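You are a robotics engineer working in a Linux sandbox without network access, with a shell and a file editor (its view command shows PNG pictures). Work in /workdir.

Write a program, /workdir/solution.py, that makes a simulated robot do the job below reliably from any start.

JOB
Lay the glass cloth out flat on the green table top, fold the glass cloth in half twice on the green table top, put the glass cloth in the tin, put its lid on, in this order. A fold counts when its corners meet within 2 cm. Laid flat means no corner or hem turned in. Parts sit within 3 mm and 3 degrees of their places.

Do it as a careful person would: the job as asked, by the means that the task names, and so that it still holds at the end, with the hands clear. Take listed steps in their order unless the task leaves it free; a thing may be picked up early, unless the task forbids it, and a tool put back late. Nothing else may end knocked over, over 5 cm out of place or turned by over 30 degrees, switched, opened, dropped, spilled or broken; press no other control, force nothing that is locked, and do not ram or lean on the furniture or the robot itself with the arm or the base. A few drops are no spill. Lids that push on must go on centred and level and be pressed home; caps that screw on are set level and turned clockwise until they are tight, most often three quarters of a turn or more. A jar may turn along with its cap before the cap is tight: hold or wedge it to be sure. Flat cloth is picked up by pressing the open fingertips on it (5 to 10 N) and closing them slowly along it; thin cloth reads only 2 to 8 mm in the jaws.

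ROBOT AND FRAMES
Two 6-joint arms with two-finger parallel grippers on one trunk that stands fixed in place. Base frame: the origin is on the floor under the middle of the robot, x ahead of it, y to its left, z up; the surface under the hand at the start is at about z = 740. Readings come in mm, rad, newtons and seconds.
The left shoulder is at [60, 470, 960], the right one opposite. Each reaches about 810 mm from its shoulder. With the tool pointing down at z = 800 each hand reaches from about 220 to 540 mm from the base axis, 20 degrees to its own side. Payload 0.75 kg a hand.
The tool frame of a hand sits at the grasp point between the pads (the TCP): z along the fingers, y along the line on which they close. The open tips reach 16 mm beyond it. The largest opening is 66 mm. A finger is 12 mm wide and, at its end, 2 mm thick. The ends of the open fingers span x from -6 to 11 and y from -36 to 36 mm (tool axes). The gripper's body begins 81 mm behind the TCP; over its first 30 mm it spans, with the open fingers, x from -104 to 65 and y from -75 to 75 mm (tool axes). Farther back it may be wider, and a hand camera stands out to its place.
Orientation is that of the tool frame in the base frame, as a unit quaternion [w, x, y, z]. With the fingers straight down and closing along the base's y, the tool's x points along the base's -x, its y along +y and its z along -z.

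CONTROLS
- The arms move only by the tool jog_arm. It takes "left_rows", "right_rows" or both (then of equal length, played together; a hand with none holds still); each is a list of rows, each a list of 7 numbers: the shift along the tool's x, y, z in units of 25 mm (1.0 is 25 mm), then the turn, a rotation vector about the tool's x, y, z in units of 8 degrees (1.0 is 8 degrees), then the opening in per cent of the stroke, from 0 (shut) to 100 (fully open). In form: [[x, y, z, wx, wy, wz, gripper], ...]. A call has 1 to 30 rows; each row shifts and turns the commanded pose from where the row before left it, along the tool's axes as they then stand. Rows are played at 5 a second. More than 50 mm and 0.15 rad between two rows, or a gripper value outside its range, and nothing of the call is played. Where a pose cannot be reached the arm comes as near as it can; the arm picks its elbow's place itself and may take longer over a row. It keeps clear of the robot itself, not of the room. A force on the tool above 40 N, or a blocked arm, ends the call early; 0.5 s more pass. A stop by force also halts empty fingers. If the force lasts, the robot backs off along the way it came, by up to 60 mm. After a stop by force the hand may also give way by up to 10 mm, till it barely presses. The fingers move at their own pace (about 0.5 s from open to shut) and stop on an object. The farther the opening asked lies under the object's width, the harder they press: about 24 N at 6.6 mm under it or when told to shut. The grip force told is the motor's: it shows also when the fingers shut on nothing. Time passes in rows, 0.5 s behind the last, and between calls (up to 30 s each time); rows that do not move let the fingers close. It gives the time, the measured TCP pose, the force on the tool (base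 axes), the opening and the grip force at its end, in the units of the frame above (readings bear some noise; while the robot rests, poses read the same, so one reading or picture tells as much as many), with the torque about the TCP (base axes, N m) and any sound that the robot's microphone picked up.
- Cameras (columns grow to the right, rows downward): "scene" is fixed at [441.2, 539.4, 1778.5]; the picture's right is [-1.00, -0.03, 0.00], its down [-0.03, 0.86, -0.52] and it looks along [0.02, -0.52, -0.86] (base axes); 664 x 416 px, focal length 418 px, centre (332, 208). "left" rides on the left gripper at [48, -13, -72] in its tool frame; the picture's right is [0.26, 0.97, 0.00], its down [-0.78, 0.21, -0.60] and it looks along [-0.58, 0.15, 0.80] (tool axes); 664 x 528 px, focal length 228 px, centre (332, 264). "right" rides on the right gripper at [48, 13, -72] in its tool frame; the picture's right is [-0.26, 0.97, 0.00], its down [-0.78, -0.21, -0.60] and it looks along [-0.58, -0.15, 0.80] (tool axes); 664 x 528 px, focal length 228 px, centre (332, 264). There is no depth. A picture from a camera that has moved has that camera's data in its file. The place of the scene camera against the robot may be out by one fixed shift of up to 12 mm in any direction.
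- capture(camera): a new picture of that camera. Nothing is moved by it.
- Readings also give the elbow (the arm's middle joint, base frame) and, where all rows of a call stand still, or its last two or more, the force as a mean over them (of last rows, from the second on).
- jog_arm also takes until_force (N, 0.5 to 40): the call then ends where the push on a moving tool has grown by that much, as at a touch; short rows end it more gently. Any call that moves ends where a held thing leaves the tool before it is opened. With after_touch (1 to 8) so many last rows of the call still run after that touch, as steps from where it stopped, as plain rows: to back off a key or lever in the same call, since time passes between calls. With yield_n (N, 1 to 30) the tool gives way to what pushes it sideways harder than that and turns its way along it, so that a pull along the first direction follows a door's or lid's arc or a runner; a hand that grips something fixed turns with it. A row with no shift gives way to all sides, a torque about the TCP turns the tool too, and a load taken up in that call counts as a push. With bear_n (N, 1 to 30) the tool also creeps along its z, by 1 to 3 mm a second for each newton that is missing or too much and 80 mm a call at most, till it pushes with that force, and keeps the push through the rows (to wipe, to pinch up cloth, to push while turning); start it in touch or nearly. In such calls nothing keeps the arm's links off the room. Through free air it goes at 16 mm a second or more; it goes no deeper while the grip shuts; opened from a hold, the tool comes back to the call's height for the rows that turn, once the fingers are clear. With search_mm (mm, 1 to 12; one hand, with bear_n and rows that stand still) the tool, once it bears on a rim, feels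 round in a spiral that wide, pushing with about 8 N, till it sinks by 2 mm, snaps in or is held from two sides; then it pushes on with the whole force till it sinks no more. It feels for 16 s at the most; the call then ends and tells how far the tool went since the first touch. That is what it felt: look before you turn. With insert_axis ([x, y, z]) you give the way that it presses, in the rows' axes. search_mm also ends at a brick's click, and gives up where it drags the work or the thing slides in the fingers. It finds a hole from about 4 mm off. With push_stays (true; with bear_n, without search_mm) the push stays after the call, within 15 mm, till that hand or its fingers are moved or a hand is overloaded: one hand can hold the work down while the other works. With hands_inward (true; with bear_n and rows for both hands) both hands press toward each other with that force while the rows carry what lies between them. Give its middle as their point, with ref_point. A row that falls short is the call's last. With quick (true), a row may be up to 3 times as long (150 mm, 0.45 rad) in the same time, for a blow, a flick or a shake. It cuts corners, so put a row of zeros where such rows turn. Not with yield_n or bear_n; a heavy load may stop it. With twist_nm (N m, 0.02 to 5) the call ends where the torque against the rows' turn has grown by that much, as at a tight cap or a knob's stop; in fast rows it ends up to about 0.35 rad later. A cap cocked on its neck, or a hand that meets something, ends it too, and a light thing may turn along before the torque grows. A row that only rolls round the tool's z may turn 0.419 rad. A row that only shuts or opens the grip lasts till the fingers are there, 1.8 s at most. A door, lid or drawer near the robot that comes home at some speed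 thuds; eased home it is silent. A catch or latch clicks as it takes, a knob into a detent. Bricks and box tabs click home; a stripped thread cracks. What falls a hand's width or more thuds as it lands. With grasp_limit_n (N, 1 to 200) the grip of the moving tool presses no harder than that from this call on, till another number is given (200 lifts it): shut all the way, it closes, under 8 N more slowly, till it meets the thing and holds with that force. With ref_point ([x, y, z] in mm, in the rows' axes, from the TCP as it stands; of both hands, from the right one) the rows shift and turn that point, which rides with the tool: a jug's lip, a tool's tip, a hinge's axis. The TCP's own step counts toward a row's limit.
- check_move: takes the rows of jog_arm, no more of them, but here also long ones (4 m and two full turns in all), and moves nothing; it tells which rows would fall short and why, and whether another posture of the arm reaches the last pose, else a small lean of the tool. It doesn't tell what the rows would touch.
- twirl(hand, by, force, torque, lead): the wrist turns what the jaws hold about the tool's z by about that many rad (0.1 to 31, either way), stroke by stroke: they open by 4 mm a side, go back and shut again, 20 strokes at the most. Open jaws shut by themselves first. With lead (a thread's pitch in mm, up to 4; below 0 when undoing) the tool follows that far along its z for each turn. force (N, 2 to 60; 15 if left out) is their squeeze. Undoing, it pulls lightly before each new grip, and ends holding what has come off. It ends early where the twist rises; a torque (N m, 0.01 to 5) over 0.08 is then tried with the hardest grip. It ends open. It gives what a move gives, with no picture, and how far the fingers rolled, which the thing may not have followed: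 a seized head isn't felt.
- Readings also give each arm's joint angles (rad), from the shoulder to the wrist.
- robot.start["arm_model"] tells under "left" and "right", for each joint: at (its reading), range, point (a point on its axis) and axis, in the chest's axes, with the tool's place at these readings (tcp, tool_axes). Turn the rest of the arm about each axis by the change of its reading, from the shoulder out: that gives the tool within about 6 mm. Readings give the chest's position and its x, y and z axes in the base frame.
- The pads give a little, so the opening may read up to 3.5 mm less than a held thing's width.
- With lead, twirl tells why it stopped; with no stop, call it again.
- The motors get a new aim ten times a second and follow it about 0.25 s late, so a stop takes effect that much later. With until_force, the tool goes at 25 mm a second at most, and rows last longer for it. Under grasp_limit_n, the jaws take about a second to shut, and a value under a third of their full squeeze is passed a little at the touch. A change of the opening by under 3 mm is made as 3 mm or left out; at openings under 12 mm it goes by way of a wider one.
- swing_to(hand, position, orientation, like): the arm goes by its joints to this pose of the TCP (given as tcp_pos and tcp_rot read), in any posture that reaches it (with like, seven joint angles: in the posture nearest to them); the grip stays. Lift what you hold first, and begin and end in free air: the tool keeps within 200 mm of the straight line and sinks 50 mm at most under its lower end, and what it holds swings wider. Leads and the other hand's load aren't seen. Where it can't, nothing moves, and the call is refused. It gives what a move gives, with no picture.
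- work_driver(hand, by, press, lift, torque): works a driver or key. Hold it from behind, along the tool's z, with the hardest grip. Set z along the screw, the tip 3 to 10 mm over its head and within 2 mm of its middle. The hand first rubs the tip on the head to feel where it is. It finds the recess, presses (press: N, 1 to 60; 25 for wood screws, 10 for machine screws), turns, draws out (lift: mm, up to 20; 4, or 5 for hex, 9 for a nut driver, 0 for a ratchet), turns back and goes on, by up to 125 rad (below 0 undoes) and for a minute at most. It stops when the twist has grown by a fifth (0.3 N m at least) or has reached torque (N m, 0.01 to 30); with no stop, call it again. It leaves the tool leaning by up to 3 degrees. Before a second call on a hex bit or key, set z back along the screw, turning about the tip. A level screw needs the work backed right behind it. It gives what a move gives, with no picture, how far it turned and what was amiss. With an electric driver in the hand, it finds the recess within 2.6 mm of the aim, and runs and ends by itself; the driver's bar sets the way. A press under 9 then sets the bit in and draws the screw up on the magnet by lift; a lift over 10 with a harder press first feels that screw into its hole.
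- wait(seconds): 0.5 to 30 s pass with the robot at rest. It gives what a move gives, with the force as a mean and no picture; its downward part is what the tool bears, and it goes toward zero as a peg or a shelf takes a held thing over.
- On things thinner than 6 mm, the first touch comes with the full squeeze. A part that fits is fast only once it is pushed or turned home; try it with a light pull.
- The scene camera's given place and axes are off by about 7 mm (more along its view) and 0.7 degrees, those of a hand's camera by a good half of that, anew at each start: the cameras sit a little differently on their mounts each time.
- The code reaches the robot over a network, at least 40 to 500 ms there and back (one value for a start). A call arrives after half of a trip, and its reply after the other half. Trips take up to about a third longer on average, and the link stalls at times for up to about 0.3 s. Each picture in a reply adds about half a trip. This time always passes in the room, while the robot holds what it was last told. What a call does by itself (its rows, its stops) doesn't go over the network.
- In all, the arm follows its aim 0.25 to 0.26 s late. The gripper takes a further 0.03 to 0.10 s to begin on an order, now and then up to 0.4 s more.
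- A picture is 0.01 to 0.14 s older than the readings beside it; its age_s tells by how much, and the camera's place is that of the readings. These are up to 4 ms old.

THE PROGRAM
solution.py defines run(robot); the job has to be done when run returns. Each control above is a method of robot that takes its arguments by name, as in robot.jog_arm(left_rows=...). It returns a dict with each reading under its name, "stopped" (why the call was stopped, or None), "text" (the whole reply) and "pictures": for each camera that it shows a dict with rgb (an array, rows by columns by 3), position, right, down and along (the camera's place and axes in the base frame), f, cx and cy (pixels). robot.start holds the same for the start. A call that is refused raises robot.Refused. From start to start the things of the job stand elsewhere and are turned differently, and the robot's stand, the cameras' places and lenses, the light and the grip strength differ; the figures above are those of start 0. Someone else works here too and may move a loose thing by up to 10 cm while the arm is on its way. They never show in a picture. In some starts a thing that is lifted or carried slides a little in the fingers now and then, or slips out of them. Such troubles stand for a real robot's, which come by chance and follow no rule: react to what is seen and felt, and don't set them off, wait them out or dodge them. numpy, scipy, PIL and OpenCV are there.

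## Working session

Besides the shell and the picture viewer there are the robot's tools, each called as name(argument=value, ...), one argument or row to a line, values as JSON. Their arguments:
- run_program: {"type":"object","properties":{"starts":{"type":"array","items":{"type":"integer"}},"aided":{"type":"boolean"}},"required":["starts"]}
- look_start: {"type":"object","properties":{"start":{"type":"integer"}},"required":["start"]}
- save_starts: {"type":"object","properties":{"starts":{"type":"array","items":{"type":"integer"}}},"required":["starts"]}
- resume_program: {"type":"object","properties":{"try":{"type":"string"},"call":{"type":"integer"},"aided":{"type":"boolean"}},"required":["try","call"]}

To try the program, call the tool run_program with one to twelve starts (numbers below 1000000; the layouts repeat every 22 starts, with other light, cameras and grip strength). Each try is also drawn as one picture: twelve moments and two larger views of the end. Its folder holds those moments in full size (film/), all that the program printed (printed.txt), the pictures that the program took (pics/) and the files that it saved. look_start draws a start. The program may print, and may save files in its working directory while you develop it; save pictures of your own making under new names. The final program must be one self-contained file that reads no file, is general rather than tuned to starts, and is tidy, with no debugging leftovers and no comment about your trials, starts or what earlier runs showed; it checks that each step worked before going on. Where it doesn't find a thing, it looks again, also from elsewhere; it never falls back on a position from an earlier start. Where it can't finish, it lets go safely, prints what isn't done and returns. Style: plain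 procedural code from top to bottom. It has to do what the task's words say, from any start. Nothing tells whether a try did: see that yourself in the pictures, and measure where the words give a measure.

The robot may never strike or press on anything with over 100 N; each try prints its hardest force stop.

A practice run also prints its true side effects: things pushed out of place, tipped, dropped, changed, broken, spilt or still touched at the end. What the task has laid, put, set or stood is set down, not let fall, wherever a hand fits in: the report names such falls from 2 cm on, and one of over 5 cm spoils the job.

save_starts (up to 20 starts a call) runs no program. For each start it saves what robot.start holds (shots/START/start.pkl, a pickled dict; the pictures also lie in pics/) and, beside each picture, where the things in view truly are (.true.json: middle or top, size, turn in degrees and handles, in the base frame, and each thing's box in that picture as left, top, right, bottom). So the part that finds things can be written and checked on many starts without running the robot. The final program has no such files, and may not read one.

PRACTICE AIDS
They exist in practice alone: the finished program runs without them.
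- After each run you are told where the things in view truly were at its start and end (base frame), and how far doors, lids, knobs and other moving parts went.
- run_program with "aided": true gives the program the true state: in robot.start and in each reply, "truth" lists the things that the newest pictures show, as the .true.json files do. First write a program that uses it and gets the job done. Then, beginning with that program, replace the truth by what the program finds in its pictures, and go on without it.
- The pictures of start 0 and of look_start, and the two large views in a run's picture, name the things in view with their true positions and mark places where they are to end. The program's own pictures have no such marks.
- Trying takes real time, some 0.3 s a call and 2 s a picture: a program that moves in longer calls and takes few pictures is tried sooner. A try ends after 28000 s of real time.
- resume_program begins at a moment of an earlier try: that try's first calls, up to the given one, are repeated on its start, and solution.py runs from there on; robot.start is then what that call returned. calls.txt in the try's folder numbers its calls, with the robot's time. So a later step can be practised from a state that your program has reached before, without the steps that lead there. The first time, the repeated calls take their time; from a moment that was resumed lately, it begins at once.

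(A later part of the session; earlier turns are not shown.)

```bash
cd /workdir; sed -n 960,1420p solution.py
```

```text
# By what is pinched: its layers, the opening, how far inside the edges the outer fingertip and the
# fingers' middle come down at least, by how many degrees the outer finger dips, and how much standing upright counts.
PINCHES = {"corner": (1, 32.0, -3.0, 9.0, 0.0, 1.0), "top": (2, 32.0, 9.0, 14.0, 0.0, 1.0),
           "sheet": (1, 43.0, 0.0, 12.0, 0.0, 1.0), "pad": (4, 66.0, -5.0, 0.0, 2.3, 1.0),
           "free": (2, 44.0, -14.0, (0.0, 14.0), 2.4, 8.0), "joined": (2, 44.0, -14.0, (0.0, 12.0), 0.5, 1.0)}
BRUSH_OPENING = 12.0


def survey(centre=None):
    """Look at the whole cloth with both hands; returns its plan."""
    for attempt in range(4):
        if centre is None:
            if attempt:
                park(HANDS)
            view = table_view([snap("scene")], state["top"].mean(axis=0), 510, 3.0)
            if view["outline"] is None or view["area"] < 0.08 * CLOTH ** 2:
                continue
            centre = view["centre"]
        travel({hand: viewpoint(hand, at(centre + [0, SIDE[hand] * 125], TABLE), 370,
                                heading=-SIDE[hand] * 90, low=15) for hand in HANDS})
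        view = table_view([snap(camera) for camera in HANDS + ("scene",)], centre, 330, 1.5)
        if view["outline"] is None or view["area"] < 0.12 * CLOTH ** 2:
            centre = None
        elif np.linalg.norm(view["centre"] - centre) > 70 and attempt < 3:
            centre = view["centre"]
        else:
            return view
    raise Unfinished("the cloth is nowhere to be seen")


def spot_at(place, inward, edges, kind, care=1.0, **more):
    """How to pinch the cloth at a place on its outline, inside the edges that have these inward bearings.

    The fingers close along the last edge; care tells how much that matters.
    """
    how = zip(("layers", "opening", "margin", "inset", "dip", "upright"), PINCHES[kind])
    return dict(how, place=place, inward=inward, edges=np.array([direction(edge) for edge in edges]),
                heading=edges[-1], care=care, **more)


def corner_spot(corner, toward, kind="corner", **options):
    """A spot in a corner, with the fingers closing along that edge which runs nearer to the bearing toward."""
    inward = corner["inward"]
    turn = np.copysign(45, wrapped(toward - inward))
    return dict(corner, **spot_at(corner["place"], inward, [inward + turn, inward - turn], kind, **options))


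def edge_spot(place, inward, kind, **options):
    """A spot inside an edge, with the fingers closing across it."""
    return dict(spot_at(place, inward, [inward], kind, care=3.0, **options), heading=inward + 90)


def hem_spots(left, right, **options):
    """The spots at which the hands take a hem by its corners."""
    run = bearing(left["place"] - right["place"])
    return {"left": corner_spot(left, run + 180, **options), "right": corner_spot(right, run, **options)}


def pinch_place(spot, axes=None):
    """The place between the open fingertips."""
    closing = direction(spot["heading"] + 90 if axes is None else bearing(axes[:, 1]))
    insets = np.maximum(spot["margin"] + spot["opening"] / 2 * np.abs(spot["edges"] @ closing), spot["inset"])
    return spot["place"] + insets @ spot["edges"]


def plan_pinch(spots):
    """The tool axes with which the hands can pinch their spots together and their cost, or None."""
    turn, tilt = (grid.ravel() for grid in np.meshgrid(np.arange(-180, 180, 5), np.arange(-20, 41, 4)))
    tips, ways = {}, {}
    for hand, spot in spots.items():
        tips[hand] = at(pinch_place(spot), TABLE + 2 * spot["layers"] - 2)
        heading = spot["heading"] + turn
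        costs = (spot["upright"] * (tilt ** 2 / 30 + 0.3 * np.abs(tilt))
                 + spot["care"] * np.abs(wrapped(turn, 180))
                 + 0.15 * np.maximum(np.abs(wrapped(heading - azimuth(hand, tips[hand]))) - 75, 0))
        roll = spot["dip"] * spot["edges"][0] @ direction(heading + 90)
        ways[hand] = postures(hand, tips[hand], tool_axes(heading, tilt, roll), costs, 12)
    return keep_apart(tips, ways)


def over(spot, axes):
    return at(pinch_place(spot, axes), TABLE + 75) - at(axes[:, 2], 0) * 60, axes, STROKE


def hover_over(spots):
    """Bring the open hands over their spots. Returns the axes in which they are to pinch, or None."""
    axes, _ = plan_pinch(spots) or (None, None)
    arrived = axes and travel({hand: over(spots[hand], axes[hand]) for hand in spots}, height=865.0)
    return axes if arrived else None


def to_middle_line(view, spot, place):
    """The step along a spot's edge from a place on it to the cloth's middle line, which runs beside a stripe.

    It is nil for spots that are not meant to lie on that line.
    """
    if "stripe" not in spot:
        return np.zeros(2)
    steps = np.arange(-21, 21.1, 0.5)[:, None] * spot["stripe"]
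    profile = gaussian_filter1d(redness(view, place + spot["to_stripe"] + steps, spot["inward"]), 5)
    return steps[np.argmax(profile)] * (profile.max() > np.median(profile) + 0.02)


def spot_below(hand, spot):
    """Find the corner or edge of a spot again from close by. Returns the spot as seen, or None."""
    view, inward = table_view([snap(hand)], spot["place"], 110, 0.7), direction(spot["inward"])
    costs = [(distance(c["place"], spot["place"]) + 0.3 * c["angles"][:2].mean()
              + 0.3 * abs(wrapped(c["inward"] - spot["inward"])), k, c)
             for k, c in enumerate(corners_of(view, widest=160))
             if distance(c["place"], spot["place"]) < 40 and abs(wrapped(c["inward"] - spot["inward"])) < 60]
    if costs and len(spot["edges"]) == 2:
        return dict(spot, place=min(costs)[2]["place"])
    if view["outline"] is None or not view["seen"].any():
        return None
    offsets = view["outline"][view["seen"]] - spot["place"]
    nearest = offsets[np.argmin(np.linalg.norm(offsets, axis=1))]
    place = spot["place"] + nearest @ inward * inward
    return dict(spot, place=place + to_middle_line(view, spot, place)) if np.linalg.norm(nearest) < 18 else None


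def holds_cloth(hand):
    return 0.35 < grip_width(hand) < 14


def upward_force(hand):
    return state["readings"].get(hand + "_mean force", state["readings"][hand + "_force"])[2]


def press(places, floor=TABLE, gently=False):
    """Lower the fingertips from just over a floor until they push on it.

    An arm gives way both up and outward, so its aim sinks and draws in alike.
    """
    free = {hand: upward_force(hand) for hand in places}
    out = {hand: place - state["shoulder"][hand][:2] for hand, place in places.items()}
    spring = {hand: (np.linalg.norm(out[hand]) / 430) ** 2 for hand in places}
    depths = {hand: (pose_of(hand)[0] - aim_of(hand)[0])[2] + 1.7 + spring[hand] if gently else 5 * spring[hand] - 1
              for hand in places}
    for _ in range(8 if gently else 6):
        aims = {hand: at(places[hand] - 0.6 * (depths[hand] + 2) * unit(out[hand]), floor - depths[hand]) for hand in places}
        unhindered = move({hand: (aim, None, None) for hand, aim in aims.items()}, speed=50, rest=3)
        weak = [hand for hand in places if upward_force(hand) - free[hand] < 5]
        if not weak or not unhindered:
            break
        for hand in weak:
            depths[hand] += 1.3 * spring[hand] if gently else 2 + 2 * spring[hand]


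def close_slowly(spots):
    """Close the fingers a little with each row, so that the cloth rises between them.

    A hand moves and rolls meanwhile, so that its inner finger stays put and the outer one
    keeps to the table and pushes the edge. Returns by how much it moves.
    """
    paths, drift = {}, {}
    steps = max(5, *(int(spot["opening"] - 24) // 4 for spot in spots.values()))
    for hand, spot in spots.items():
        (tip, axes), inward = aim_of(hand), at(spot["edges"][0], 0)
        closing = at(direction(bearing(axes[:, 1])), 0)
        drift[hand], paths[hand] = (spot["opening"] / 2 - 2) * (closing @ inward) * closing - 0.7 * UP, []
        for share in np.linspace(0, 1, steps + 1)[1:]:
            opening = spot["opening"] * (1 - share) + 24 * share
            roll = np.radians(spot["dip"]) * (spot["opening"] / max(opening, 28) - 1) * np.cross(inward, UP)
            paths[hand].append((tip + share * drift[hand], cv2.Rodrigues(roll)[0] @ axes, opening))
    if not follow(paths):
        move({hand: path[-1] for hand, path in paths.items()}, speed=60)
    move({hand: (None, None, 14) for hand in spots})
    set_grip(spots, 0)
    return drift


def jammed(hand, layers):
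    """Whether a piece of cloth stands crosswise between the fingers, so that they don't clamp the other layers."""
    return layers > 1 and grip_width(hand) > 2 * PLY * layers + 2.8


def landing_error(hand, spot):
    """The step that would take the fingers, which press on the cloth, to their place in a spot."""
    tip, inward = pose_of(hand)[0][:2], spot["edges"][0]
    if "stripe" in spot:
        return to_middle_line(table_view([snap(hand)], tip, 70, 0.7), spot, tip - spot["inset"] * inward)
    depth = None
    if spot["dip"] > 0:
        depth = depth_inside(table_view([snap(hand)], tip, 70, 0.7), tip, inward)
    return np.zeros(2) if depth is None else np.clip(spot["margin"] + spot["opening"] / 2 - depth, -12, 12) * inward


def press_on(spots, axes):
    """Press the open fingertips on the cloth at spots. Returns the places that the hands aim at for it.

    A first descent shows how far the arms trail; the second comes the same way and allows for it.
    """
    def descend(places, **options):
        follow({hand: [(at(place + 9 * direction(azimuth(hand, place) + 90), TABLE + 42),
                        axes[hand], spots[hand]["opening"]), (at(place, TABLE + 24), None, None),
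                       (at(place, TABLE + 11 + 2 * layers), None, None)]
                for hand, place in places.items()}, speed=130, **options)

    aims = {hand: pinch_place(spot, axes[hand]) for hand, spot in spots.items()}
    layers = max(spot["layers"] for spot in spots.values())
    descend(aims)
    places = {hand: 2 * aim - pose_of(hand)[0][:2] for hand, aim in aims.items()}
    astray = dict(places)
    for _ in range(4):
        descend(astray, rest=3)
        press(astray, TABLE + 4 * (layers > 1), gently=layers > 2)
        for hand in list(astray):
            miss = landing_error(hand, spots[hand])
            if np.linalg.norm(miss) < 2.6:
                del astray[hand]
            else:
                astray[hand] = places[hand] = places[hand] + 0.8 * miss
        if not astray:
            break
    return places


def pinch(spots, places):
    """Close the fingers that press on spots, and lift the pleats a little."""
    state["pinched"].update({hand: pose_of(hand) for hand in spots})
    drift, state["regripped"] = close_slowly(spots), set()
    for _ in range(2):
        stuck = [hand for hand, spot in spots.items() if jammed(hand, spot["layers"])]
        if stuck:
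            state["regripped"].update(stuck)
            set_grip(stuck, 22)
            set_grip(stuck, 0)
    move({hand: (at(place + drift[hand][:2], TABLE + 14), None, None) for hand, place in places.items()}, speed=60, rest=3)


def take(spots):
    """Look closely at spots, note where they are seen and pinch them. Returns whether all are held.

    A hand that comes up empty may have pressed with one finger only, so it tries again rolled either way.
    """
    def failed_at(hands):
        state["failed"] += [spots[hand]["place"] for hand in hands]
        state["misses"] += 1
        return False

    axes = hover_over(spots)
    seen = {hand: axes and spot_below(hand, spot) for hand, spot in spots.items()}
    if not all(seen.values()):
        return failed_at(hand for hand in spots if not seen[hand])
    if not all(within_reach(hand, at(pinch_place(spot, axes[hand]), TABLE), axes[hand])
               for hand, spot in seen.items()):
        axes = hover_over(seen)
        if not axes:
            return failed_at(spots)
    spots.update(seen)
    pinch(spots, press_on(spots, axes))
    roll = {hand: np.copysign(np.radians(2.5), (state["pinched"][hand][1] - axes[hand])[2, 1]) for hand in spots}
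    for share in (1, -2):
        empty = [hand for hand in spots if not holds_cloth(hand)]
        if not empty:
            break
        axes.update({hand: axes[hand] @ cv2.Rodrigues(np.array([share * roll[hand], 0, 0]))[0] for hand in empty})
        move({hand: over(spots[hand], axes[hand]) for hand in empty})
        for hand in empty:
            spot = spot_below(hand, spots[hand]) or spots[hand]
            spots[hand] = dict(spot, opening=min(spot["opening"] + 6, STROKE), inset=np.add(spot["inset"], 4))
        again = {hand: spots[hand] for hand in empty}
        pinch(again, press_on(again, axes))
    empty = [hand for hand in spots if not holds_cloth(hand)]
    if empty:
        let_go(spots)
        return failed_at(empty)
    state["failed"], state["misses"] = [], 0
    return True


def draw_up(hands, floor=TABLE):
    """Raise the open fingers out of the cloth, and part the hands if they are close."""
    tips = {hand: at(aim_of(hand)[0], floor + 90) for hand in hands}
    room = {hand: 40 * unit(tips[hand] - tips.get(OTHER[hand], tips[hand])) for hand in hands}
    follow({hand: [(drawn_in(hand, tip, aim_of(hand)[1]), None, None)
                   for tip in (tips[hand] - 40 * UP, tips[hand] + room[hand] * (hands_apart() < 220))]
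            for hand in hands}, speed=150)


def let_go(hands, floor=TABLE, opening=42):
    """Open the fingers just over a floor and draw them up."""
    move({hand: (at(aim_of(hand)[0], floor + 4 + 17 * abs(aim_of(hand)[1][2, 1])), None, None)
          for hand in hands}, speed=100)
    set_grip(hands, opening)
    draw_up(hands, floor)


def sweep_out():
    """Let go of a hem and brush its corners outward, as far as there is room."""
    tips = {hand: aim_of(hand)[0][:2] for hand in HANDS}
    move({hand: (at(tips[hand], TABLE + 3), None, None) for hand in HANDS}, speed=100)
    set_grip(HANDS, 24)
    goals = {}
    for hand, tip in tips.items():
        way = [at(tip + length * unit(tip - tips[OTHER[hand]]), TABLE + 8) for length in (38, 26, 14, 0)]
        goals[hand] = next((end for end in way if clear_of_things(end, aim_of(hand)[1])), way[-1]), None, None
    move(goals, speed=70)
    draw_up(HANDS)


def brush(strokes, outward):
    """Open the fingers that press on the cloth by a stroke for each hand, then draw them up.

    The inner finger holds the cloth down; the outer one skims over it and at last presses it flat.
    Returns by hand how far the inner finger, and the cloth with it, has slid outward.
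    """
    def inner_finger(hand):
        return pose_of(hand)[0] @ outward - grip_width(hand) / 2

    before = {hand: inner_finger(hand) for hand in strokes}
    level = cv2.Rodrigues(np.radians(6.5) * np.cross(UP, outward))[0]
    follow({hand: [(aim_of(hand)[0] + part * (outward / 2 + 0.04 * UP), None, BRUSH_OPENING + part)
                   for part in np.linspace(0, stroke, 6)[1:]] + [(None, level @ aim_of(hand)[1], None)]
            for hand, stroke in strokes.items()}, rest=3)
    slid = {hand: inner_finger(hand) - before[hand] for hand in strokes}
    draw_up(strokes)
    return slid


def ways_to_slide(hand, start, pivot, shift, turn, floor):
    """The ways (tips, axes, cost) in which a hand can turn what it presses at start about pivot and shift it."""
    shares = np.linspace(0, 1, 7)
    tips = np.array([at(pivot + share ** 1.5 * shift + about_z(share * turn)[:2, :2] @ (start - pivot), floor)
                     for share in shares])
    for askew in range(-60, 61, 20):
        headings = azimuth(hand, tips[3]) + askew + (shares - 0.5) * turn
        tilts = [least_tilt(hand, tip, heading, margin=8) for tip, heading in zip(tips, headings)]
        if None not in tilts:
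            yield tips, tool_axes(headings, tilts), max(tilts) + 0.1 * abs(askew)


def plan_slide(starts, *motion):
    """The cheapest ways by hand in which the hands slide the cloth without touching each other, or None."""
    pairings = product(*(ways_to_slide(hand, start, *motion) for hand, start in starts.items()))
    for ways in sorted(pairings, key=lambda ways: sum(cost for *_, cost in ways)):
        poses = {hand: list(zip(tips, axes)) for hand, (tips, axes, _) in zip(starts, ways)}
        balls = [[arm_balls(hand, *pose) for pose in poses[hand]] for hand in poses]
        if len(balls) == 1 or min(map(gap_between, *balls)) > 28:
            return poses
    return None


def slide(choices, pivot, shift, floor=TABLE):
    """Press the open fingertips on the cloth, then turn it about pivot and shift it on the floor.

    Of the choices (places by hand, turn) the first that the hands can follow is taken. Returns whether there is one.
    """
    for starts, turn in choices:
        ways = plan_slide(starts, pivot, shift, turn, floor)
        if not ways:
            continue
        goals = {hand: (way[0][0] + 90 * UP, way[0][1], 60) for hand, way in ways.items()}
        travel({hand: goals.get(hand, parking(hand)) for hand in HANDS})
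        move({hand: (at(start, floor + 24), None, None) for hand, start in starts.items()}, speed=100, rest=3)
        press(starts, floor + 4)
        follow({hand: [(tip + aim_of(hand)[0] - way[0][0], axes, None) for tip, axes in way]
                for hand, way in ways.items()}, speed=70, rest=1)
        draw_up(starts, floor)
        state["spine"] += turn
        return True
    return False


def either_hand(place, turn=0.0):
    """The choices for sliding the cloth with one hand: the nearer hand and the whole turn first."""
    return [({hand: place}, share * turn) for share in (1.0, 0.5, 0.0)
            for hand in sorted(HANDS, key=lambda hand: -SIDE[hand] * place[1])]


def plan_carry(stations, start=None, upright=True, lean=0.0):
    """Paths through stations (tips by hand) that twist the held cloth least, and their cost.

    The hands stand upright if they can, or else keep the tilt of their pinch; their fingers lean away
    from the robot by lean. Stations out of reach are left out; the cost is then endless.
    """
    def run_of(tips):
        return bearing(tips["left"] - tips["right"]) if len(tips) == 2 else 0.0

    poses = dict(start or {hand: aim_of(hand) for hand in stations[0]})
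    paths, total = {hand: [] for hand in poses}, 0.0
    first_run = run_of({hand: tip for hand, (tip, _) in poses.items()})
    grip = {hand: heading_of(axes) - first_run for hand, (_, axes) in poses.items()}
    tilts = {hand: 0.0 if upright else bearing(-state["pinched"][hand][1][2, ::-2]) for hand in poses}
    for tips in stations:
        height = min(tip[2] for tip in tips.values()) - TABLE
        leaning = cv2.Rodrigues(-np.radians(lean) * at(direction(run_of(tips)), 0))[0]
        ways, weights = {}, [0.35 if upright else 2.5, 0, 0.25 if height > 45 else 2.0]
        for hand, (last_tip, last_axes) in poses.items():
            wanted = grip[hand] + run_of(tips)
            candidates = leaning @ about_z(wanted) @ CARRYING_AXES
            costs = (0.4 * angle_between(candidates, leaning @ tool_axes(wanted, tilts[hand]))
                     + weights @ np.abs(CARRYING_ANGLES) + 0.25 * angle_between(candidates, last_axes))
            unwinding = np.abs(wrist_roll(hand, tips[hand], candidates) - wrist_roll(hand, last_tip, last_axes))
            ways[hand] = postures(hand, tips[hand], candidates, np.where(unwinding < 130, costs, np.inf))
        plan = keep_apart(tips, ways)
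        total += plan[1] if plan else np.inf
        if plan:
            for hand in poses:
                poses[hand] = tips[hand], plan[0][hand]
                paths[hand].append((*poses[hand], None))
    return paths, total


def carry(stations, speed, **options):
    """Take the held cloth through stations. Returns whether it is still held."""
    paths, _ = plan_carry(stations, **options)
    if all(paths.values()):
        follow(paths, speed)
    return all(holds_cloth(hand) for hand in paths)


def dragging(ends, back, drop, floor=TABLE):
    """Stations on which cloth that hangs down by drop is dragged out from ends + back to ends."""
    return [{hand: at(end[:2] + share * np.asarray(back), floor + 7 + rise * drop)
             for hand, end in ends.items()} for share, rise in
            ((1.0, 1.11), (0.98, 1.02), (0.75, 0.82), (0.5, 0.55), (0.25, 0.24), (0.1, 0.07), (0.03, 0.01), (0, 0))]


def abreast(x, z, span):
    """Tips for both hands holding a hem crosswise, z over the table."""
    return {hand: np.array([x, state["middle"] + SIDE[hand] * span / 2, TABLE + z]) for hand in HANDS}


def hands_apart():
    return np.linalg.norm(pose_of("left")[0] - pose_of("right")[0])


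# ---------------------------------------------------------------- laying it flat

def square_corners(view, leeway):
    """The corners of the cloth if it is a full square with straight hems and whole corners, give or take leeway; else none."""
    corners = view["area"] > (1.015 - 0.004 * leeway) * CLOTH ** 2 and rectangle(view, 0) or []
    is_square = all(corner["side"] > CLOTH - 5 - leeway and corner["bend"] < 7 + leeway
                    and corner["missing"] < 12 + leeway for corner in corners)
    return corners if is_square else []


def bluntness(corner):
    return np.maximum(corner["angles"] - 95, 0).mean()


def failures_at(corner):
    """A cost for each time that pinching has failed there."""
    return 20 * sum(distance(corner["place"], place) < 25 for place in state["failed"])


def likely_hems(view, luck):
    """The pairs of corners that most likely end one hem, the best first.

    In a heap the corners nearest the robot lie free. After the cloth has been laid,
    the corners that hung down (far: 1, near: -1) are truer than those that were held.
    Folded cloth has them across from its spine, where only the top layer is to be taken.
    Half open cloth has them at the ends of a straight side of full length.
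    Open cloth with a hem turned in is held by a long side, for it is no use to hang that hem upright.
    """
    corners, around, area = corners_of(view), len(view["outline"]), view["area"] / CLOTH ** 2
    width, breadth = sorted(cv2.minAreaRect(view["outline"].astype(np.float32))[1])
    heaped, narrowed = area < 0.45, area > 0.8 and width < breadth - 22 and width < CLOTH - 5
    for corner in corners:
        offset = corner["place"] - view["centre"]
```

```bash
cd /workdir; sed -n 1420,1850p solution.py
```

```text
        offset = corner["place"] - view["centre"]
        trailing = -offset @ direction(state["spine"]) if state["folds"] else offset[0] * (state["hung"] or -heaped)
        corner["doubt"] = luck() + failures_at(corner) + (
            0.5 * bluntness(corner) - 0.4 * trailing if heaped or state["folds"] else bluntness(corner) - 0.025 * trailing)
    options = []
    for left in corners:
        for right in corners:
            gap = left["place"] - right["place"]
            apart, length = abs(wrapped(left["index"] - right["index"], around)), np.linalg.norm(gap)
            askew = abs(wrapped(bearing(gap) - 90))
            full = area < 0.8 and CLOTH - 35 < length and apart < 1.1 * length
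            kind = "top" if state["folds"] or full and area < 0.62 else "corner"
            if 60 < length < CLOTH + 25 and askew < 115:
                options.append((left["doubt"] + right["doubt"] + 0.2 * askew + 45 * (narrowed and length < width + 8)
                                + (-45 if full else 200 * max(abs(apart / around - 0.24) - 0.06, 0)),
                                hem_spots(left, right, kind=kind, care=0.3 if heaped else 1.0)))
    options.sort(key=lambda option: option[0])
    return [hem for _, hem in options[:5]]


def length_of(hem):
    return np.linalg.norm(hem["left"]["place"] - hem["right"]["place"])


def pull_corner(pulls):
    """Do the cheapest of the pulls (cost, corner, where to) that a hand can."""
    for _, corner, end in sorted(pulls, key=lambda pull: pull[0] + failures_at(pull[1])):
        if (end[0] < NEAR_HEM + 55 or square_distance(end, state["tin"]) < TIN_HALF + 35
                or square_distance(end, state["lid"]) < LID_HALF + 25):
            continue
        spot, stations = corner_spot(corner, corner["inward"], care=0.1), [at(end, TABLE + 20)]
        for hand in sorted(HANDS, key=lambda hand: -SIDE[hand] * (corner["place"][1] + end[1])):
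            plan = plan_pinch({hand: spot})
            if plan and plan_carry([{hand: stations[0]}], {hand: over(spot, plan[0][hand])[:2]})[1] < np.inf:
                park([OTHER[hand]])
                if take({hand: spot}):
                    carry([{hand: tip} for tip in [aim_of(hand)[0] + 35 * UP] + stations], 120)
                    let_go([hand])
                return
    state["misses"] += 1


def part_corners(view, hem):
    """Draw one end of a hem away from the other, so that there is room for both hands."""
    pulls = []
    for hand, corner in hem.items():
        for angle in range(0, 360, 20):
            for length in (90, 130):
                end = corner["place"] + length * direction(angle)
                gain = (np.linalg.norm(end - hem[OTHER[hand]]["place"])
                        + 0.3 * np.linalg.norm(end - view["centre"]))
                remote = np.linalg.norm(end - [360.0, state["middle"] / 2])
                pulls.append((bluntness(corner) - gain + 0.3 * remote, corner, end))
    pull_corner(pulls)


def fetch_cloth(view, luck):
    """Draw the cloth by one corner toward where both hands reach it."""
    way = np.array([410.0, state["middle"] / 2]) - view["centre"]
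    way = way if np.linalg.norm(way) > 40 else 90 * direction(180 + 10 * luck())
    pull_corner([(0.3 * bluntness(corner) - (corner["place"] - view["centre"]) @ unit(way) + luck(),
                  corner, np.maximum(corner["place"] + way + 25 * unit(way), [NEAR_HEM + 60, -np.inf]))
                 for corner in corners_of(view, widest=165)])


def stretch_hem():
    """Lift the cloth clear of the table and part the hands until its hem is just taut.

    Returns how far apart they are then, or None if the cloth slips out.
    """
    tips = {hand: aim_of(hand)[0] for hand in HANDS}
    span = min(hands_apart() - 8, CLOTH - 75)
    middle = (tips["left"] + tips["right"]) / 2
    lifted = {hand: middle + span / 2 * unit(tips[hand] - middle) + 80 * UP for hand in HANDS}
    held = carry([lifted, abreast(440, 200, span), abreast(440, 400, span)], 220)
    while held and span < CLOTH + 40:
        span += 24 if span < CLOTH - 100 else 12
        held = carry([abreast(440, 400, span)], 120)
        if held and span - hands_apart() > 14:
            return hands_apart() + 2
    return span if held else None


def over_the_edge(end, span):
    """Stations on which the hanging cloth dips between table and stand and is drawn out to end.

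    The table's edge wipes open what is turned under.
    """
    edge = state["top"][0, 0]
    return [abreast(x, z, span) for x, z in ((edge - 36, 365), (edge - 36, 250), (edge + 110, 205),
                                             (edge + 220, 100), (end - 45, 24), (end - 12, 10), (end, 7))]


def lay_out(span, inward):
    """Drag the hanging cloth onto the table and let go: away from the robot if that is asked for and can be done.

    Returns about where its centre lies.
    """
    ways = [] if inward else [over_the_edge(x, span) for x in (610, 595, 580)]
    ways += [dragging(abreast(NEAR_HEM + 10, 0, span), [x - NEAR_HEM - 10, 0], CLOTH - 10)
             for x in range(700, 400, -20)]
    stations = next((way for way in ways if plan_carry([way[0], way[-1]])[1] < 260), ways[-1])
    start, end = stations[0]["left"][0], stations[-1]["left"][0]
    state["hung"], state["wipes"] = (1, 0) if start > end else (-1, state["wipes"] + 1)
    if not carry(stations[:1], 200):
        return set_down()
    if carry(stations[1:], 200):
        sweep_out()
    else:
        let_go(HANDS)
    return np.array([end + np.clip(start - end, -CLOTH, CLOTH) / 2, state["middle"]])


def set_down():
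    """After a slip, put back what a hand has barely lifted, or drag it out so that its corners come to show."""
    holding = [hand for hand in HANDS if holds_cloth(hand)]
    if len(holding) != 1:
        return let_go(holding) if holding else None
    hand, empty = holding[0], OTHER[holding[0]]
    tip, axes = aim_of(empty)
    move({empty: (drawn_in(empty, tip + [0, 60 * SIDE[empty], 60], axes), None, STROKE)})
    if aim_of(hand)[0][2] < TABLE + 170:
        carry([{hand: at(state["pinched"][hand][0], TABLE + 20)}], 120)
    else:
        park([empty])
        end = {hand: np.array([NEAR_HEM + 45, state["middle"] + 20 * SIDE[hand]])}
        carry(dragging(end, [330, 0], 1.25 * CLOTH), 200)
    let_go([hand])


def turn_cloth(view, turn):
    """Turn the cloth about its centre, and draw that to the middle of the table."""
    on_cloth = view["outline"][np.argmin(distance(view["outline"], view["centre"]))]
    if cv2.pointPolygonTest(view["outline"].astype(np.float32), view["centre"].tolist(), False) > 0:
        on_cloth = view["centre"]
    slide(either_hand(on_cloth, turn), on_cloth, [420.0, max(state["middle"], beside_tin() + 245)] - view["centre"])


def hang_and_lay(view, hem):
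    """Lift the cloth by the hem that the hands hold and drag it out. Returns about where it lies then, or None.

    It is turned over if wiping has not helped twice. Cloth that was folded twice is still folded once afterwards.
    """
    area, run = view["area"] / CLOTH ** 2, hem["left"]["place"] - hem["right"]["place"]
    inward = area < 0.6 or (view["centre"] - hem["right"]["place"]) @ [run[1], -run[0]] > 0
    inward = state["wipes"] > 1 or inward and not (state["hung"] > 0 and area > 0.93 and state["lays"] > 1)
    open_to = np.sign(run @ direction(state["spine"] - 90 * SIDE[state["free"]]))
    span = stretch_hem()
    state.update(lays=state["lays"] + 1, pulls=0, spine=-90 * open_to,
                 folds=int(state["folds"] == 2 and bool(span) and span < 0.7 * CLOTH))
    return lay_out(span, inward) if span else set_down()


def spread(view, luck):
    """One step toward a flat cloth: hang it by a hem and drag it out, or draw it to where that can be done.

    Returns about where it lies then, or None.
    """
    hems, centre = likely_hems(view, luck), view["centre"]
    hem = next((hem for hem in hems if plan_pinch(hem)), None)
    is_best = hem and (abs(length_of(hem) - length_of(hems[0])) < 0.01
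                       or view["area"] > 0.9 * CLOTH ** 2 and length_of(hem) > CLOTH - 25)
    opened = hems and (view["area"] > 0.6 * CLOTH ** 2 or length_of(hems[0]) > CLOTH - 35)
    may_pull = state["pulls"] < 2
    state["pulls"] += 1
    if state["misses"] > 1:
        turn_cloth(view, 45)
        centre, state["misses"] = None, 0
    elif hems and length_of(hems[0]) < 150 and abs(centre[1] - state["middle"] / 2) < 170 and may_pull:
        part_corners(view, hems[0])
        state["folds"] = 0
    elif opened and not is_best and may_pull:
        turn_cloth(view, wrapped(180 - bearing((hems[0]["left"]["place"] + hems[0]["right"]["place"]) / 2 - centre)))
        centre, state["hung"] = None, -1
    elif hem is None or not is_best and may_pull:
        fetch_cloth(view, luck)
        centre, state["hung"], state["folds"] = None, 0, 0
    elif take(hem):
        centre = hang_and_lay(view, hem)
    return centre


# ---------------------------------------------------------------- folding

FAR_END = 428.0
GRIP_DEPTH = 41.0
FOLD_GAP = 20.0


def middle_spots(view, corners):
    """The spots at which the hands take the cloth on the line that halves it.

    That line runs beside a stripe, on the side toward the end whose hem is red.
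    """
    near_left, near_right, far_right, far_left = (corner["place"] for corner in corners)
    left, right = (near_left + far_left) / 2, (near_right + far_right) / 2
    along = unit(far_left + far_right - near_left - near_right)
    across = bearing(along) + 90
    ends = [(near_right + 0.25 * (near_left - near_right), 1), (far_right + 0.25 * (far_left - far_right), -1)]
    near, far = (redness(view, end + way * np.arange(-2.0, 16.0)[:, None] * along, across).sum() for end, way in ends)
    stripe = along if near > far else -along
    return {hand: spot_at(place, inward, [inward], "sheet", care=5.0, stripe=stripe,
                          to_stripe=STRIPE / 2 * stripe - state["allowance"][hand] * along)
            for hand, place, inward in (("left", left, across + 180), ("right", right, across))}


def holding(centre, turn, span, z):
    """Tips for both hands holding a line of cloth, turned from crosswise by turn, z over the table."""
    return {hand: at(np.add(centre, SIDE[hand] * span / 2 * direction(turn + 90)), TABLE + z) for hand in HANDS}


def held_line():
    """The middle between the hands, how far their line is turned from crosswise, and its length."""
    left, right = (aim_of(hand)[0][:2] for hand in HANDS)
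    return (left + right) / 2, bearing(left - right) - 90, hands_apart()


def fold_in_half(spots):
    """Lift the cloth by its middle line until its halves hang together, and drag it out over the table's edge.

    That wipes open what is turned under. Returns whether the cloth was pinched.
    """
    if not take(spots):
        return False
    middle, lie, span = held_line()
    edge, y = state["top"][0, 0], state["middle"]
    hanging = [holding(middle, lie, span, z) for z in (40, 120, 210)]
    hanging += [holding([edge + x, y], 0, span, z) for x, z in ((60, 210), (-36, 210), (-36, 120), (55, 112))]
    dragged = [holding([edge + x, y], 0, span, z) for x, z in ((135, 72), (195, 34), (230, 15), (245, 11))]
    if carry(hanging, 120, upright=False) and carry(dragged, 120, upright=False, lean=-30):
        let_go(HANDS, opening=STROKE)
    else:
        set_down()
    return True


def halves_meet(view, corners):
    """Whether the top half reaches to both open corners, as its stripes tell.

    Where it falls short, the hand on that side will pinch farther out the next time.
    """
    meet = True
    for hand, corner in zip(HANDS, corners[2:]):
        start = first_stripe(view, corner["place"], *corner_spot(corner, state["spine"])["edges"])[0]
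        short = wrapped(start - 14, STRIPE_PITCH) + 8
        if short > 9.5:
            state["allowance"][hand] += 0.4 * short
            meet = False
    return meet


def turn_strip(view):
    """Turn the strip, pressing on both its halves, until it points at the robot.

    Returns where its centre goes, or None if the hands can't do it.
    """
    goal = np.array([458.0, max(0.0, beside_tin() + 172) + 0.3 * min(state["middle"], 0)])
    choices = []
    for reach in (100, 80):
        for spine in (90, -90):
            turn = wrapped(spine - state["spine"])
            far = "left" if turn < 0 else "right"
            outward = direction(-turn)
            if abs(turn) < 120:
                choices.append(({far: view["centre"] + reach * outward, OTHER[far]: view["centre"] - 125 * outward}, turn))
    return goal if slide(choices, view["centre"], goal - view["centre"]) else None


def end_spots(view, corners):
    """The spots at which the hands take the strip's near end; the fingers close along the strip.

    It is noted which hand gets the corner at which the layers lie free of each other,
    how long the strip is and how far from this end its stripes begin.
    """
    near, far = (corners[0], corners[3]), (corners[1], corners[2])
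    if near[0]["place"][0] > far[0]["place"][0]:
        near, far = far, near
    along = bearing(far[0]["place"] - near[0]["place"])
    joined, free = (corner_spot(corner, along, kind, care=5.0) for corner, kind in zip(near, ("joined", "free")))
    state["free"] = "left" if free["place"][1] > joined["place"][1] else "right"
    state["length"] = np.mean([distance(one["place"], other["place"]) for one, other in zip(near, far)])
    state["first stripe"] = first_stripe(view, joined["place"], *joined["edges"])[0]
    return {hand: free if hand == state["free"] else joined for hand in HANDS}


def holds_both_layers():
    """Whether the hands hold the strip's end, and the one at the free corner two layers of it."""
    free = state["free"]
    return holds_cloth(OTHER[free]) and grip_width(free) > 1.6 * PLY and not jammed(free, 2)


def lies_bare(hand, spot):
    """Whether the table shows where the corner of a spot lay, so that no layer was left behind."""
    shot = snap(hand)
    points = spot["place"] + np.mgrid[4:23:2, 6:31:2].reshape(2, -1).T @ spot["edges"]
    pixels = project(shot, np.c_[points, np.full(len(points), TABLE)])
    white, green = (map_coordinates(shot[key].astype(float), pixels.T[::-1], order=0).mean() for key in ("white", "green"))
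    return white < 0.2 * green


def brush_open(hem, outward, insets):
    """Brush a pinched hem open, which is to lie at these places by hand: outward is 1 or -1 (toward the robot).

    A stroke begins at each of the insets. Returns how far beyond its place the hem is seen at the free corner, or None.
    """
    way, beyond = outward * at(direction(bearing(hem["left"] - hem["right"]) - 90), 0), {}
    for inset in insets:
        places = {hand: (place - inset * way)[:2] for hand, place in hem.items()}
        paths, _ = plan_carry([{hand: at(place, TABLE + z) for hand, place in places.items()} for z in (70, 24)],
                              upright=False, lean=5 * outward)
        if not all(paths.values()):
            continue
        follow({hand: [(tip, axes, BRUSH_OPENING) for tip, axes, _ in path] for hand, path in paths.items()},
               speed=100, rest=3)
        press(places, TABLE + 4)
        strokes = {}
        for hand in HANDS:
            place = pose_of(hand)[0][:2]
            depth = depth_inside(table_view([snap(hand)], place, 105, 0.7, TABLE + 4), place, -way[:2])
            strokes[hand] = np.clip((depth or STROKE) - 15, 25, STROKE - 13)
            beyond[hand] = depth and depth - 4 + (place - hem[hand][:2]) @ way[:2]
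        hem = {hand: hem[hand] + slid * way for hand, slid in brush(strokes, way).items()}
    return beyond.get(state["free"])


def lift_end(spots):
    """Pinch the strip's end and lift it. Unless both layers come up, it is put back. Returns whether they do."""
    if not take(spots):
        return False
    middle, lie, span = held_line()
    if holds_both_layers():
        carry([holding(middle + 35 * direction(lie), lie, span, 60)], 80, upright=False)
        if holds_both_layers() and lies_bare(state["free"], spots[state["free"]]):
            return True
        carry([holding(middle - 8 * direction(lie), lie, span, 20)], 80, upright=False)
    let_go(HANDS, TABLE + 5, 34)
    brush_open(holding(middle - 36 * direction(lie), lie, span - 6, 0), -1, [53])
    return False


def far_corner(y):
    """The free corner of the strip's far end and the strip's bearing there, or None."""
    view = table_view([snap(hand) for hand in HANDS], [FAR_END + 85, y], 170, 1.0, TABLE + 4)
    if view["outline"] is None:
        return None
    outline = view["outline"]
    left, right = (np.argmax(outline @ direction(45 * SIDE[hand])) for hand in HANDS)
    end = np.roll(outline, -right, axis=0)[:(left - right) % len(outline) + 1]
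    if not 110 < len(end) < 260:
        return None
    lie = bearing(end[-45:-15].mean(axis=0) - end[15:45].mean(axis=0)) - 90
    return end[-1 if state["free"] == "left" else 0], lie


def short_of(corner, lie, span, short, z, inset=14):
    """Tips that hold the strip's end short of the far end, which has this free corner, and z over the table."""
    middle = corner - SIDE[state["free"]] * (inset + span / 2) * direction(lie + 90)
    return holding(middle - short * direction(lie), lie, span, z)


def fold_again():
    """Draw the strip's lifted end toward the robot, then roll it over onto the other end.

    The fingers lean after it, so that they do not crease it, and let go as far short as they hold cloth: more if
    the other end has been drawn along, less if they have gripped anew. A hem that falls back is brushed over.
    Returns whether the ends were laid on each other.
    """
    ((_, y), _, span), free = held_line(), state["free"]
    carry([holding([x, y], -3 * SIDE[free], span, z) for x, z in ((280, 130), (215, 185))], 100, upright=False)
    carry([holding([FAR_END - 150, y], 0, span, 160)], 100, upright=False, lean=-10)
    station = holding([FAR_END - 85, y], 0, span, 112)
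    for _ in range(2):
        carry([station], 100, upright=False, lean=-25)
        move({hand: (None, None, None) for hand in HANDS}, rest=1)
        end = holds_both_layers() and far_corner(held_line()[0][1])
        if not end:
            set_down()
            return False
        last, station = station, short_of(*end, span, 85, 112)
        if distance(station[free], last[free]) < 18:
            break
    depth = GRIP_DEPTH + np.clip(FAR_END - end[0][0], -24, 24) / 4 - 6 * (free in state["regripped"])
    carry([short_of(*end, span, depth + short, z) for short, z in ((20, 72), (4, 35))], 70, upright=False, lean=-30)
    move({hand: (None, None, None) for hand in HANDS}, rest=1)
    goals = short_of(*end, span, depth, 17)
    trail = {hand: aim_of(hand)[0] - pose_of(hand)[0] for hand in HANDS}
    move({hand: (goals[hand] + at(trail[free], trail[hand][2]), None, None) for hand in HANDS}, speed=50, rest=1)
    held = holds_both_layers()
    move({hand: (aim_of(hand)[0] + 7 * UP, None, 28) for hand in HANDS}, rest=3)
    carry([short_of(*end, span, depth - 32, 70)], 80, upright=False, lean=-25)
    state["overshoot"] = brush_open(short_of(*end, span - 4, 0, 0, inset=17), 1, [95, 55]) or 0.0
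    return held


def top_layer_offset(view, corners):
    """How far the top layer ends short of the free corner, lengthwise and sideways, as its stripes tell.

    It is endless if they don't run straight up to that corner.
    """
    spot = corner_spot(corners[3 if state["free"] == "left" else 2], state["spine"])
    stripes = [first_stripe(view, spot["place"], *edges) for edges in (spot["edges"], spot["edges"][::-1])]
    starts, regularity = np.transpose(stripes)
    offset = wrapped(starts - [state["first stripe"], -1.5] - 12, STRIPE_PITCH) + 12
    return offset if regularity.min() > 0.45 else np.full(2, np.inf)


def folded_corners(view):
    """The corners of the folded cloth, beginning with those of its spine, or None if its layers are astray.

    It is a rectangle of the right size only if its layers lie on each other. Once both folds are made,
    pinching may dent its spine.
    """
    dent = 16 * (state["done"] == 2)
    if state["folds"] == 1:
        _, (length, width), angle = cv2.minAreaRect(view["outline"].astype(np.float32))
        state["spine"] += wrapped(angle + 90 * (length > width) - state["spine"], 180)
    corners = rectangle(view, state["spine"] + 180)
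    slack = 4 * (state["folds"] == 2)
    if not corners or not all(-32 - dent < corner["side"] - side < 23 + slack
                              and corner["missing"] < 19 + slack + dent / 2
                              for corner, side in zip(corners, (CLOTH / state["folds"], CLOTH / 2) * 2)):
        return None
    state["spine"] = bearing(corners[2]["place"] - corners[3]["place"]) - 90
    return corners

# ---------------------------------------------------------------- into the tin

def runway():
    """The bearing in which the tin's left wall faces, and where before it the folded cloth is to wait."""
    facing = 90 + wrapped(state["tin"][2], 90)
    return facing, state["tin"][:2] + (TIN_HALF + 72 + CLOTH / 4) * direction(facing)
```

```bash
cd /workdir; sed -n 1850,2160p solution.py; awk 'length>120{print FILENAME": "FNR}' solution.py
```

```text
    return facing, state["tin"][:2] + (TIN_HALF + 72 + CLOTH / 4) * direction(facing)


def spine_spot(corners, aside):
    """A spot on the folded cloth's spine, that far aside from its middle."""
    near_left, near_right = (corner["place"] for corner in corners[:2])
    inward = bearing(near_left - near_right) - 90
    place = (near_left + near_right) / 2 + aside * unit(near_left - near_right)
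    return edge_spot(place, inward, "pad", aside=aside)


def draw_into_tin(spot, plies):
    """Draw the folded cloth by its spine over the tin's wall, in an arc so high that its layers are hardly bent.

    Returns whether it was done, for which the fingers must hold that many plies.
    """
    park(["left"])
    if not take({"right": spot}):
        return False
    if grip_width("right") < plies * PLY:
        let_go(["right"], TABLE + 3, STROKE)
        return False
    facing = runway()[0]
    middle = state["tin"][:2] - spot["aside"] * direction(facing - 90)
    stations = [{"right": at(middle + ahead * direction(facing), TIN_FLOOR + z)} for ahead, z in (
        (190, 41), (150, 106), (100, 124), (45, 106), (0, 71), (-32, 36), (-46, 18), (-52, 12))]
    carry(stations, 90, upright=False)
    let_go(["right"], TIN_FLOOR + 6, 56)
    return True


def look_into_tin():
    """Plans of the cloth at the height of the tin's rim and of its floor, or None if it isn't there."""
    measure_tin(state["tin"])
    shot = snap("right")
    views = [table_view([shot], state["tin"], 230, 1.0, z) for z in (TIN_RIM, TIN_FLOOR + 4)]
    inside = all(view["outline"] is not None for view in views) and (
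        square_distance(views[0]["outline"], state["tin"]).min() < TIN_HALF - 10)
    return views if inside else None


def lies_folded_in_tin(gap):
    """Look into the tin and draw in what hangs over its rim.

    Returns whether the cloth lies in it with its corners still within that gap.
    """
    for _ in range(5):
        views, tin = look_into_tin(), state["tin"]
        if not views:
            break
        outline = views[0]["outline"]
        off_centre = square_distance(outline, tin)
        if off_centre.max() < TIN_HALF - 2:
            corners = views[1]["area"] < CLOTH ** 2 / 3 and rectangle(views[1], state["spine"] + 180)
            return bool(corners) and np.linalg.norm(top_layer_offset(views[1], corners)) < gap
        if off_centre.max() > TIN_HALF + 45:
            break
        outward = unit(outline[off_centre > TIN_HALF - 3].mean(axis=0) - tin[:2])
        pull = min(off_centre.max() - TIN_HALF + 30, 70)
        slide(either_hand(tin[:2] + pull / 2 * outward), tin[:2], -pull * outward, TIN_FLOOR)
    return False


def empty_tin():
    """Lift the cloth out of the tin and drag it out on the table."""
    for _ in range(5):
        views, tin = look_into_tin(), state["tin"]
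        if not views:
            return
        places = views[1]["origin"] + np.argwhere(cv2.erode(views[1]["cloth"], np.ones((9, 9))).T)
        place = places[np.argmin(square_distance(places, tin))]
        if square_distance(place, tin) > TIN_HALF - 45:
            return
        heading = azimuth("right", place)
        travel({"right": (at(place, TIN_RIM + 60), tool_axes(heading), STROKE)})
        move({"right": (at(place, TIN_FLOOR + 26), None, None)}, speed=100, rest=3)
        press({"right": place}, TIN_FLOOR + 5)
        state["pinched"]["right"], state["folds"] = pose_of("right"), 0
        close_slowly({"right": spot_at(place, heading, [heading], "sheet")})
        if carry([{"right": at(place, TABLE + z)} for z in (80, 200, 380)], 150):
            set_down()
    raise Unfinished("the cloth has come unfolded in the tin and cannot be taken out")


# ---------------------------------------------------------------- putting the lid on

SEATED = 41.0


def seen_from_above(shot, **things):
    """Fit the tin, the lid or the lid on the tin, each as (x, y, yaw, lift), to the outline in one picture.

    Returns them in that order, or None if they don't fit.
    """
    guess = np.array(list(things.values()))
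    edge = blue_blobs(shot)[1]
    edge = edge[square_distance(on_plane(shot, edge, TIN_RIM), guess[0]) < 140]
    if len(edge) < 100:
        return None
    trust = np.array([(6, 6, 6, 20) if kind == "tin" and "lid" in things else (0.2, 0.2, 0.2, 0.5) for kind in things])

    def misfits(values):
        places = values.reshape(-1, 4)
        off = [hull_distance(project(shot, solid(kind, place, place[3])), edge) for kind, place in zip(things, places)]
        return np.r_[np.min(off, axis=0), (trust * (places - guess)).ravel()]

    fit = least_squares(misfits, guess.ravel(), loss="soft_l1", f_scale=0.5)
    return list(fit.x.reshape(-1, 4)) if np.percentile(np.abs(fit.fun), 75) < len(things) - 0.4 else None


def meeting_place():
    """Where the lid lies within reach of both hands."""
    return np.array([345.0, max(0.0, beside_tin() + LID_HALF + 22), 0.0])


def put_lid_back():
    """Take the lid that the right hand holds off the tin and set it down on the table."""
    high = KNOB_TOP + SEATED + 22
    follow({"right": [(at(aim_of("right")[0], high), None, None), (at(meeting_place(), high), None, None),
                      (at(meeting_place(), KNOB_TOP - 16), None, None)]}, speed=100)
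    let_go_of_knob()


def let_go_of_knob():
    set_grip(["right"], 50)
    move({"right": (aim_of("right")[0] + 80 * UP, None, STROKE)}, speed=150)


def hand_lid_over():
    """Put the lid on the table where the right hand gets at it. Returns its place."""
    for _ in range(5):
        park(HANDS)
        lid = locate("lid")
        if distance(lid[:2], state["tin"][:2]) < 190:
            take_knob("right", state["tin"], SEATED + 5, meeting_place())
            put_lid_back()
        elif distance(lid[:2], meeting_place()[:2]) > 40 and lid[1] > meeting_place()[1] - 40:
            shift_lid("left", lid, [meeting_place()])
        else:
            return lid
    raise Unfinished("the lid cannot be brought to the tin")


def set_lid_on(lid, goal):
    """Carry the lid low to the tin and set it down on it at goal. Returns whether it got there."""
    lid = take_knob("right", lid)
    start, turn = pose_of("right")[0], about_z(wrapped(goal[2] - lid[2], 90))
    tip, axes = at(goal, SEATED) + turn @ (start - at(lid, 0)), turn @ aim_of("right")[1]
    gap = square_distance(solid("lid", lid)[:, :2], goal).min() - TIN_HALF - 35
    beside = start + max(gap, 0) * at(unit(goal[:2] - lid[:2]), 0)
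    follow({"right": [(start + 30 * UP, None, None), (beside + 30 * UP, None, None)]}, speed=150)
    if holds_knob("right"):
        follow({"right": [(at(beside, tip[2] + 40), None, None), (tip + 40 * UP, axes, None)]}, speed=150)
        come_down("right", tip + 16 * UP, axes, tolerance=1.5)
        move({"right": (aim_of("right")[0] - 11 * UP, None, None)}, speed=40, rest=2)
    arrived = holds_knob("right")
    let_go_of_knob()
    return arrived


def nudge_lid(lid, shift):
    """Shift the lid on the tin by closing the fingers round where its knob should be."""
    heading = azimuth("right", lid) + wrapped(bearing(shift) + 90 - azimuth("right", lid), 180)
    axes, z = tool_axes(heading), KNOB_TOP + SEATED - 13
    travel({"right": (at(lid, z + 75), axes, STROKE)})
    come_down("right", at(lid, z), axes, tolerance=6.0)
    knob = find_knob(snap("right"), lid, lid[3])
    come_down("right", at((lid[:2] if knob is None else knob) + shift, z), axes, tolerance=1.0)
    set_grip(["right"], KNOB_WIDTH + 14)
    set_grip(["right"], KNOB_WIDTH - 2)
    let_go_of_knob()


def put_lid_on():
    """Put the lid on the tin and nudge it until it has sunk in and hides the tin all round.

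    Both are measured from one and the same pose. A lid that lies level but far off
    is hooked over the tin's wall; it is set on anew, with an allowance for the miss.
    """
    def look():
        follow({"right": [(lookout + [0, 20, -40], about_z(6) @ axes, STROKE), (lookout, axes, None)]}, rest=2)
        return snap("right")

    allowance = np.zeros(3)
    for _ in range(5):
        lid = hand_lid_over()
        measure_tin(state["tin"])
        lookout, axes = at(state["tin"], TIN_RIM + 190), tool_axes(heading_of(knob_axes("right", lid)))
        tin, = seen_from_above(look(), tin=np.r_[state["tin"], 0]) or [None]
        if tin is None or not set_lid_on(lid, tin[:3] + allowance):
            continue
        for nudges in range(6):
            shot, seated = look(), tin + [0, 0, 0, SEATED]
            alone, both = seen_from_above(shot, lid=seated), seen_from_above(shot, tin=tin, lid=seated)
            if alone and alone[0][3] < seated[3] + 1:
                return
            if not both:
                break
            tin, lid = both
            miss, level = (tin - lid)[:3], lid[3] < seated[3] + 1
            off = np.linalg.norm(miss[:2])
            if nudges == 0 and off < 14:
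                allowance += 0.6 * miss
            if off > (5.5 if level else 12) or abs(miss[2]) > 2:
                break
            nudge_lid(lid, max(off, 2.5) * unit(miss[:2]))
    raise Unfinished("the lid does not sit square on the tin")


# ---------------------------------------------------------------- the job

STEPS = ("laying the cloth flat", "folding it twice", "putting it in the tin", "putting the lid on")
PATIENCE, TRIES = 1200.0, 5


def begin(robot):
    start = robot.start
    state.clear()
    state.update({"robot": robot, "readings": start, "sightings": [], "table colour": {}, "adrift": set(),
                  "pinched": {}, "failed": [], "misses": 0, "hung": 0, "wipes": 0, "pulls": 0, "lays": 0, "done": 0,
                  "folds": 0, "spine": 0.0, "free": "left", "overshoot": 0.0, "allowance": {hand: 0.0 for hand in HANDS},
                  "offsets": {camera: np.zeros(6) for camera in ("scene",) + HANDS},
                  "mount": {hand: np.zeros(3) for hand in HANDS},
                  "mounts seen": {hand: [] for hand in HANDS}})
    state["shoulder"] = {hand: np.add(start["chest position"], start["arm_model"][hand]["point"][1])
                         for hand in HANDS}
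    state["aim"] = {hand: read_pose(hand) for hand in HANDS}
    state["opening"] = {hand: 100.0 for hand in HANDS}
    for hand in HANDS:
        prepare(hand, start["pictures"][hand])


def corners_meet(view, corners):
    """Whether the corners of the cloth that is folded twice lie close enough together."""
    step, aside = top_layer_offset(view, corners)
    return np.hypot(max(step, state["overshoot"]), aside) < allowed_gap()


def allowed_gap():
    """How far apart the corners may seem: short of their limit while a fold is judged and can be done again."""
    return FOLD_GAP + 5 * (state["done"] == 2 or state["readings"]["time"] > PATIENCE - 250)


def lay_fold_and_stow():
    """Look at the cloth and do what comes next for it, until it lies folded in the tin."""
    generator = np.random.default_rng(0)
    centre, spreads, nearly_flat, tries = None, 0, 0, 0
    while state["readings"]["time"] < PATIENCE + 150 * state["done"]:
        view = survey(centre)
        folded = state["folds"] and tries < TRIES and folded_corners(view)
        square = square_corners(view, np.interp(nearly_flat, [0, 2, 3, 7], [0, 8, 10, 14]))
        centre, tries = view["centre"], tries + 1
        if folded and state["folds"] == 2 and corners_meet(view, folded):
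            if state["done"] < 2:
                state["done"], tries = 2, 1
            measure_tin(state["tin"])
            facing, centre = runway()
            turn = wrapped(facing + 180 - state["spine"])
            if distance(view["centre"], centre) > 30 or abs(turn) > 12:
                slide(either_hand(view["centre"], turn), view["centre"], centre - view["centre"])
            elif draw_into_tin(spine_spot(folded, (0, 0, 0, 25, -25, 0)[tries]), 5 if tries < 3 else 3.6):
                if lies_folded_in_tin(allowed_gap()):
                    return
                empty_tin()
                centre = None
        elif folded and state["folds"] == 1 and (tries > 1 or halves_meet(view, folded)):
            spots = end_spots(view, folded)
            if abs(wrapped(state["spine"] - 90, 180)) > 20 or not plan_pinch(spots):
                centre = turn_strip(view)
            elif lift_end(spots):
                tries = 0 if fold_again() else TRIES
                centre = np.array([FAR_END - CLOTH / 4, centre[1]])
                state.update(folds=2, spine=180.0)
        elif square and plan_pinch(middle_spots(view, square)):
            state["done"] = 1
            if fold_in_half(middle_spots(view, square)):
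                centre, tries = np.array([state["top"][0, 0] + 160, state["middle"]]), 0
                state.update(folds=1, spine=0.0)
        else:
            nearly_flat += bool(square_corners(view, 15))
            centre = spread(view, lambda: generator.normal(0, 0.7 * spreads))
            spreads, tries, state["done"] = min(spreads + 1, 6), TRIES, 0
    raise Unfinished("the cloth does not come to lie as it should")


def let_go_safely():
    """Lower what the hands still hold until it rests, and open them."""
    for hand in HANDS:
        if state["opening"][hand] == 0:
            rest = KNOB_TOP - 22 if holds_knob(hand) else TABLE + 10
            move({hand: (at(aim_of(hand)[0], rest), None, None)}, speed=100, until_force=20)
            set_grip([hand], STROKE)
            move({hand: (aim_of(hand)[0] + 80 * UP, None, None)})


def run(robot):
    begin(robot)
    try:
        make_room()
        lay_fold_and_stow()
        state["done"] = 3
        put_lid_on()
    except (Unfinished, robot.Refused) as trouble:
        print("Not done: %s (%s)." % (", ".join(STEPS[state["done"]:]), trouble))
        let_go_safely()
    park(HANDS)
solution.py: 1099
solution.py: 1187
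solution.py: 1391
solution.py: 1423
solution.py: 1684
solution.py: 1716
solution.py: 2070
```

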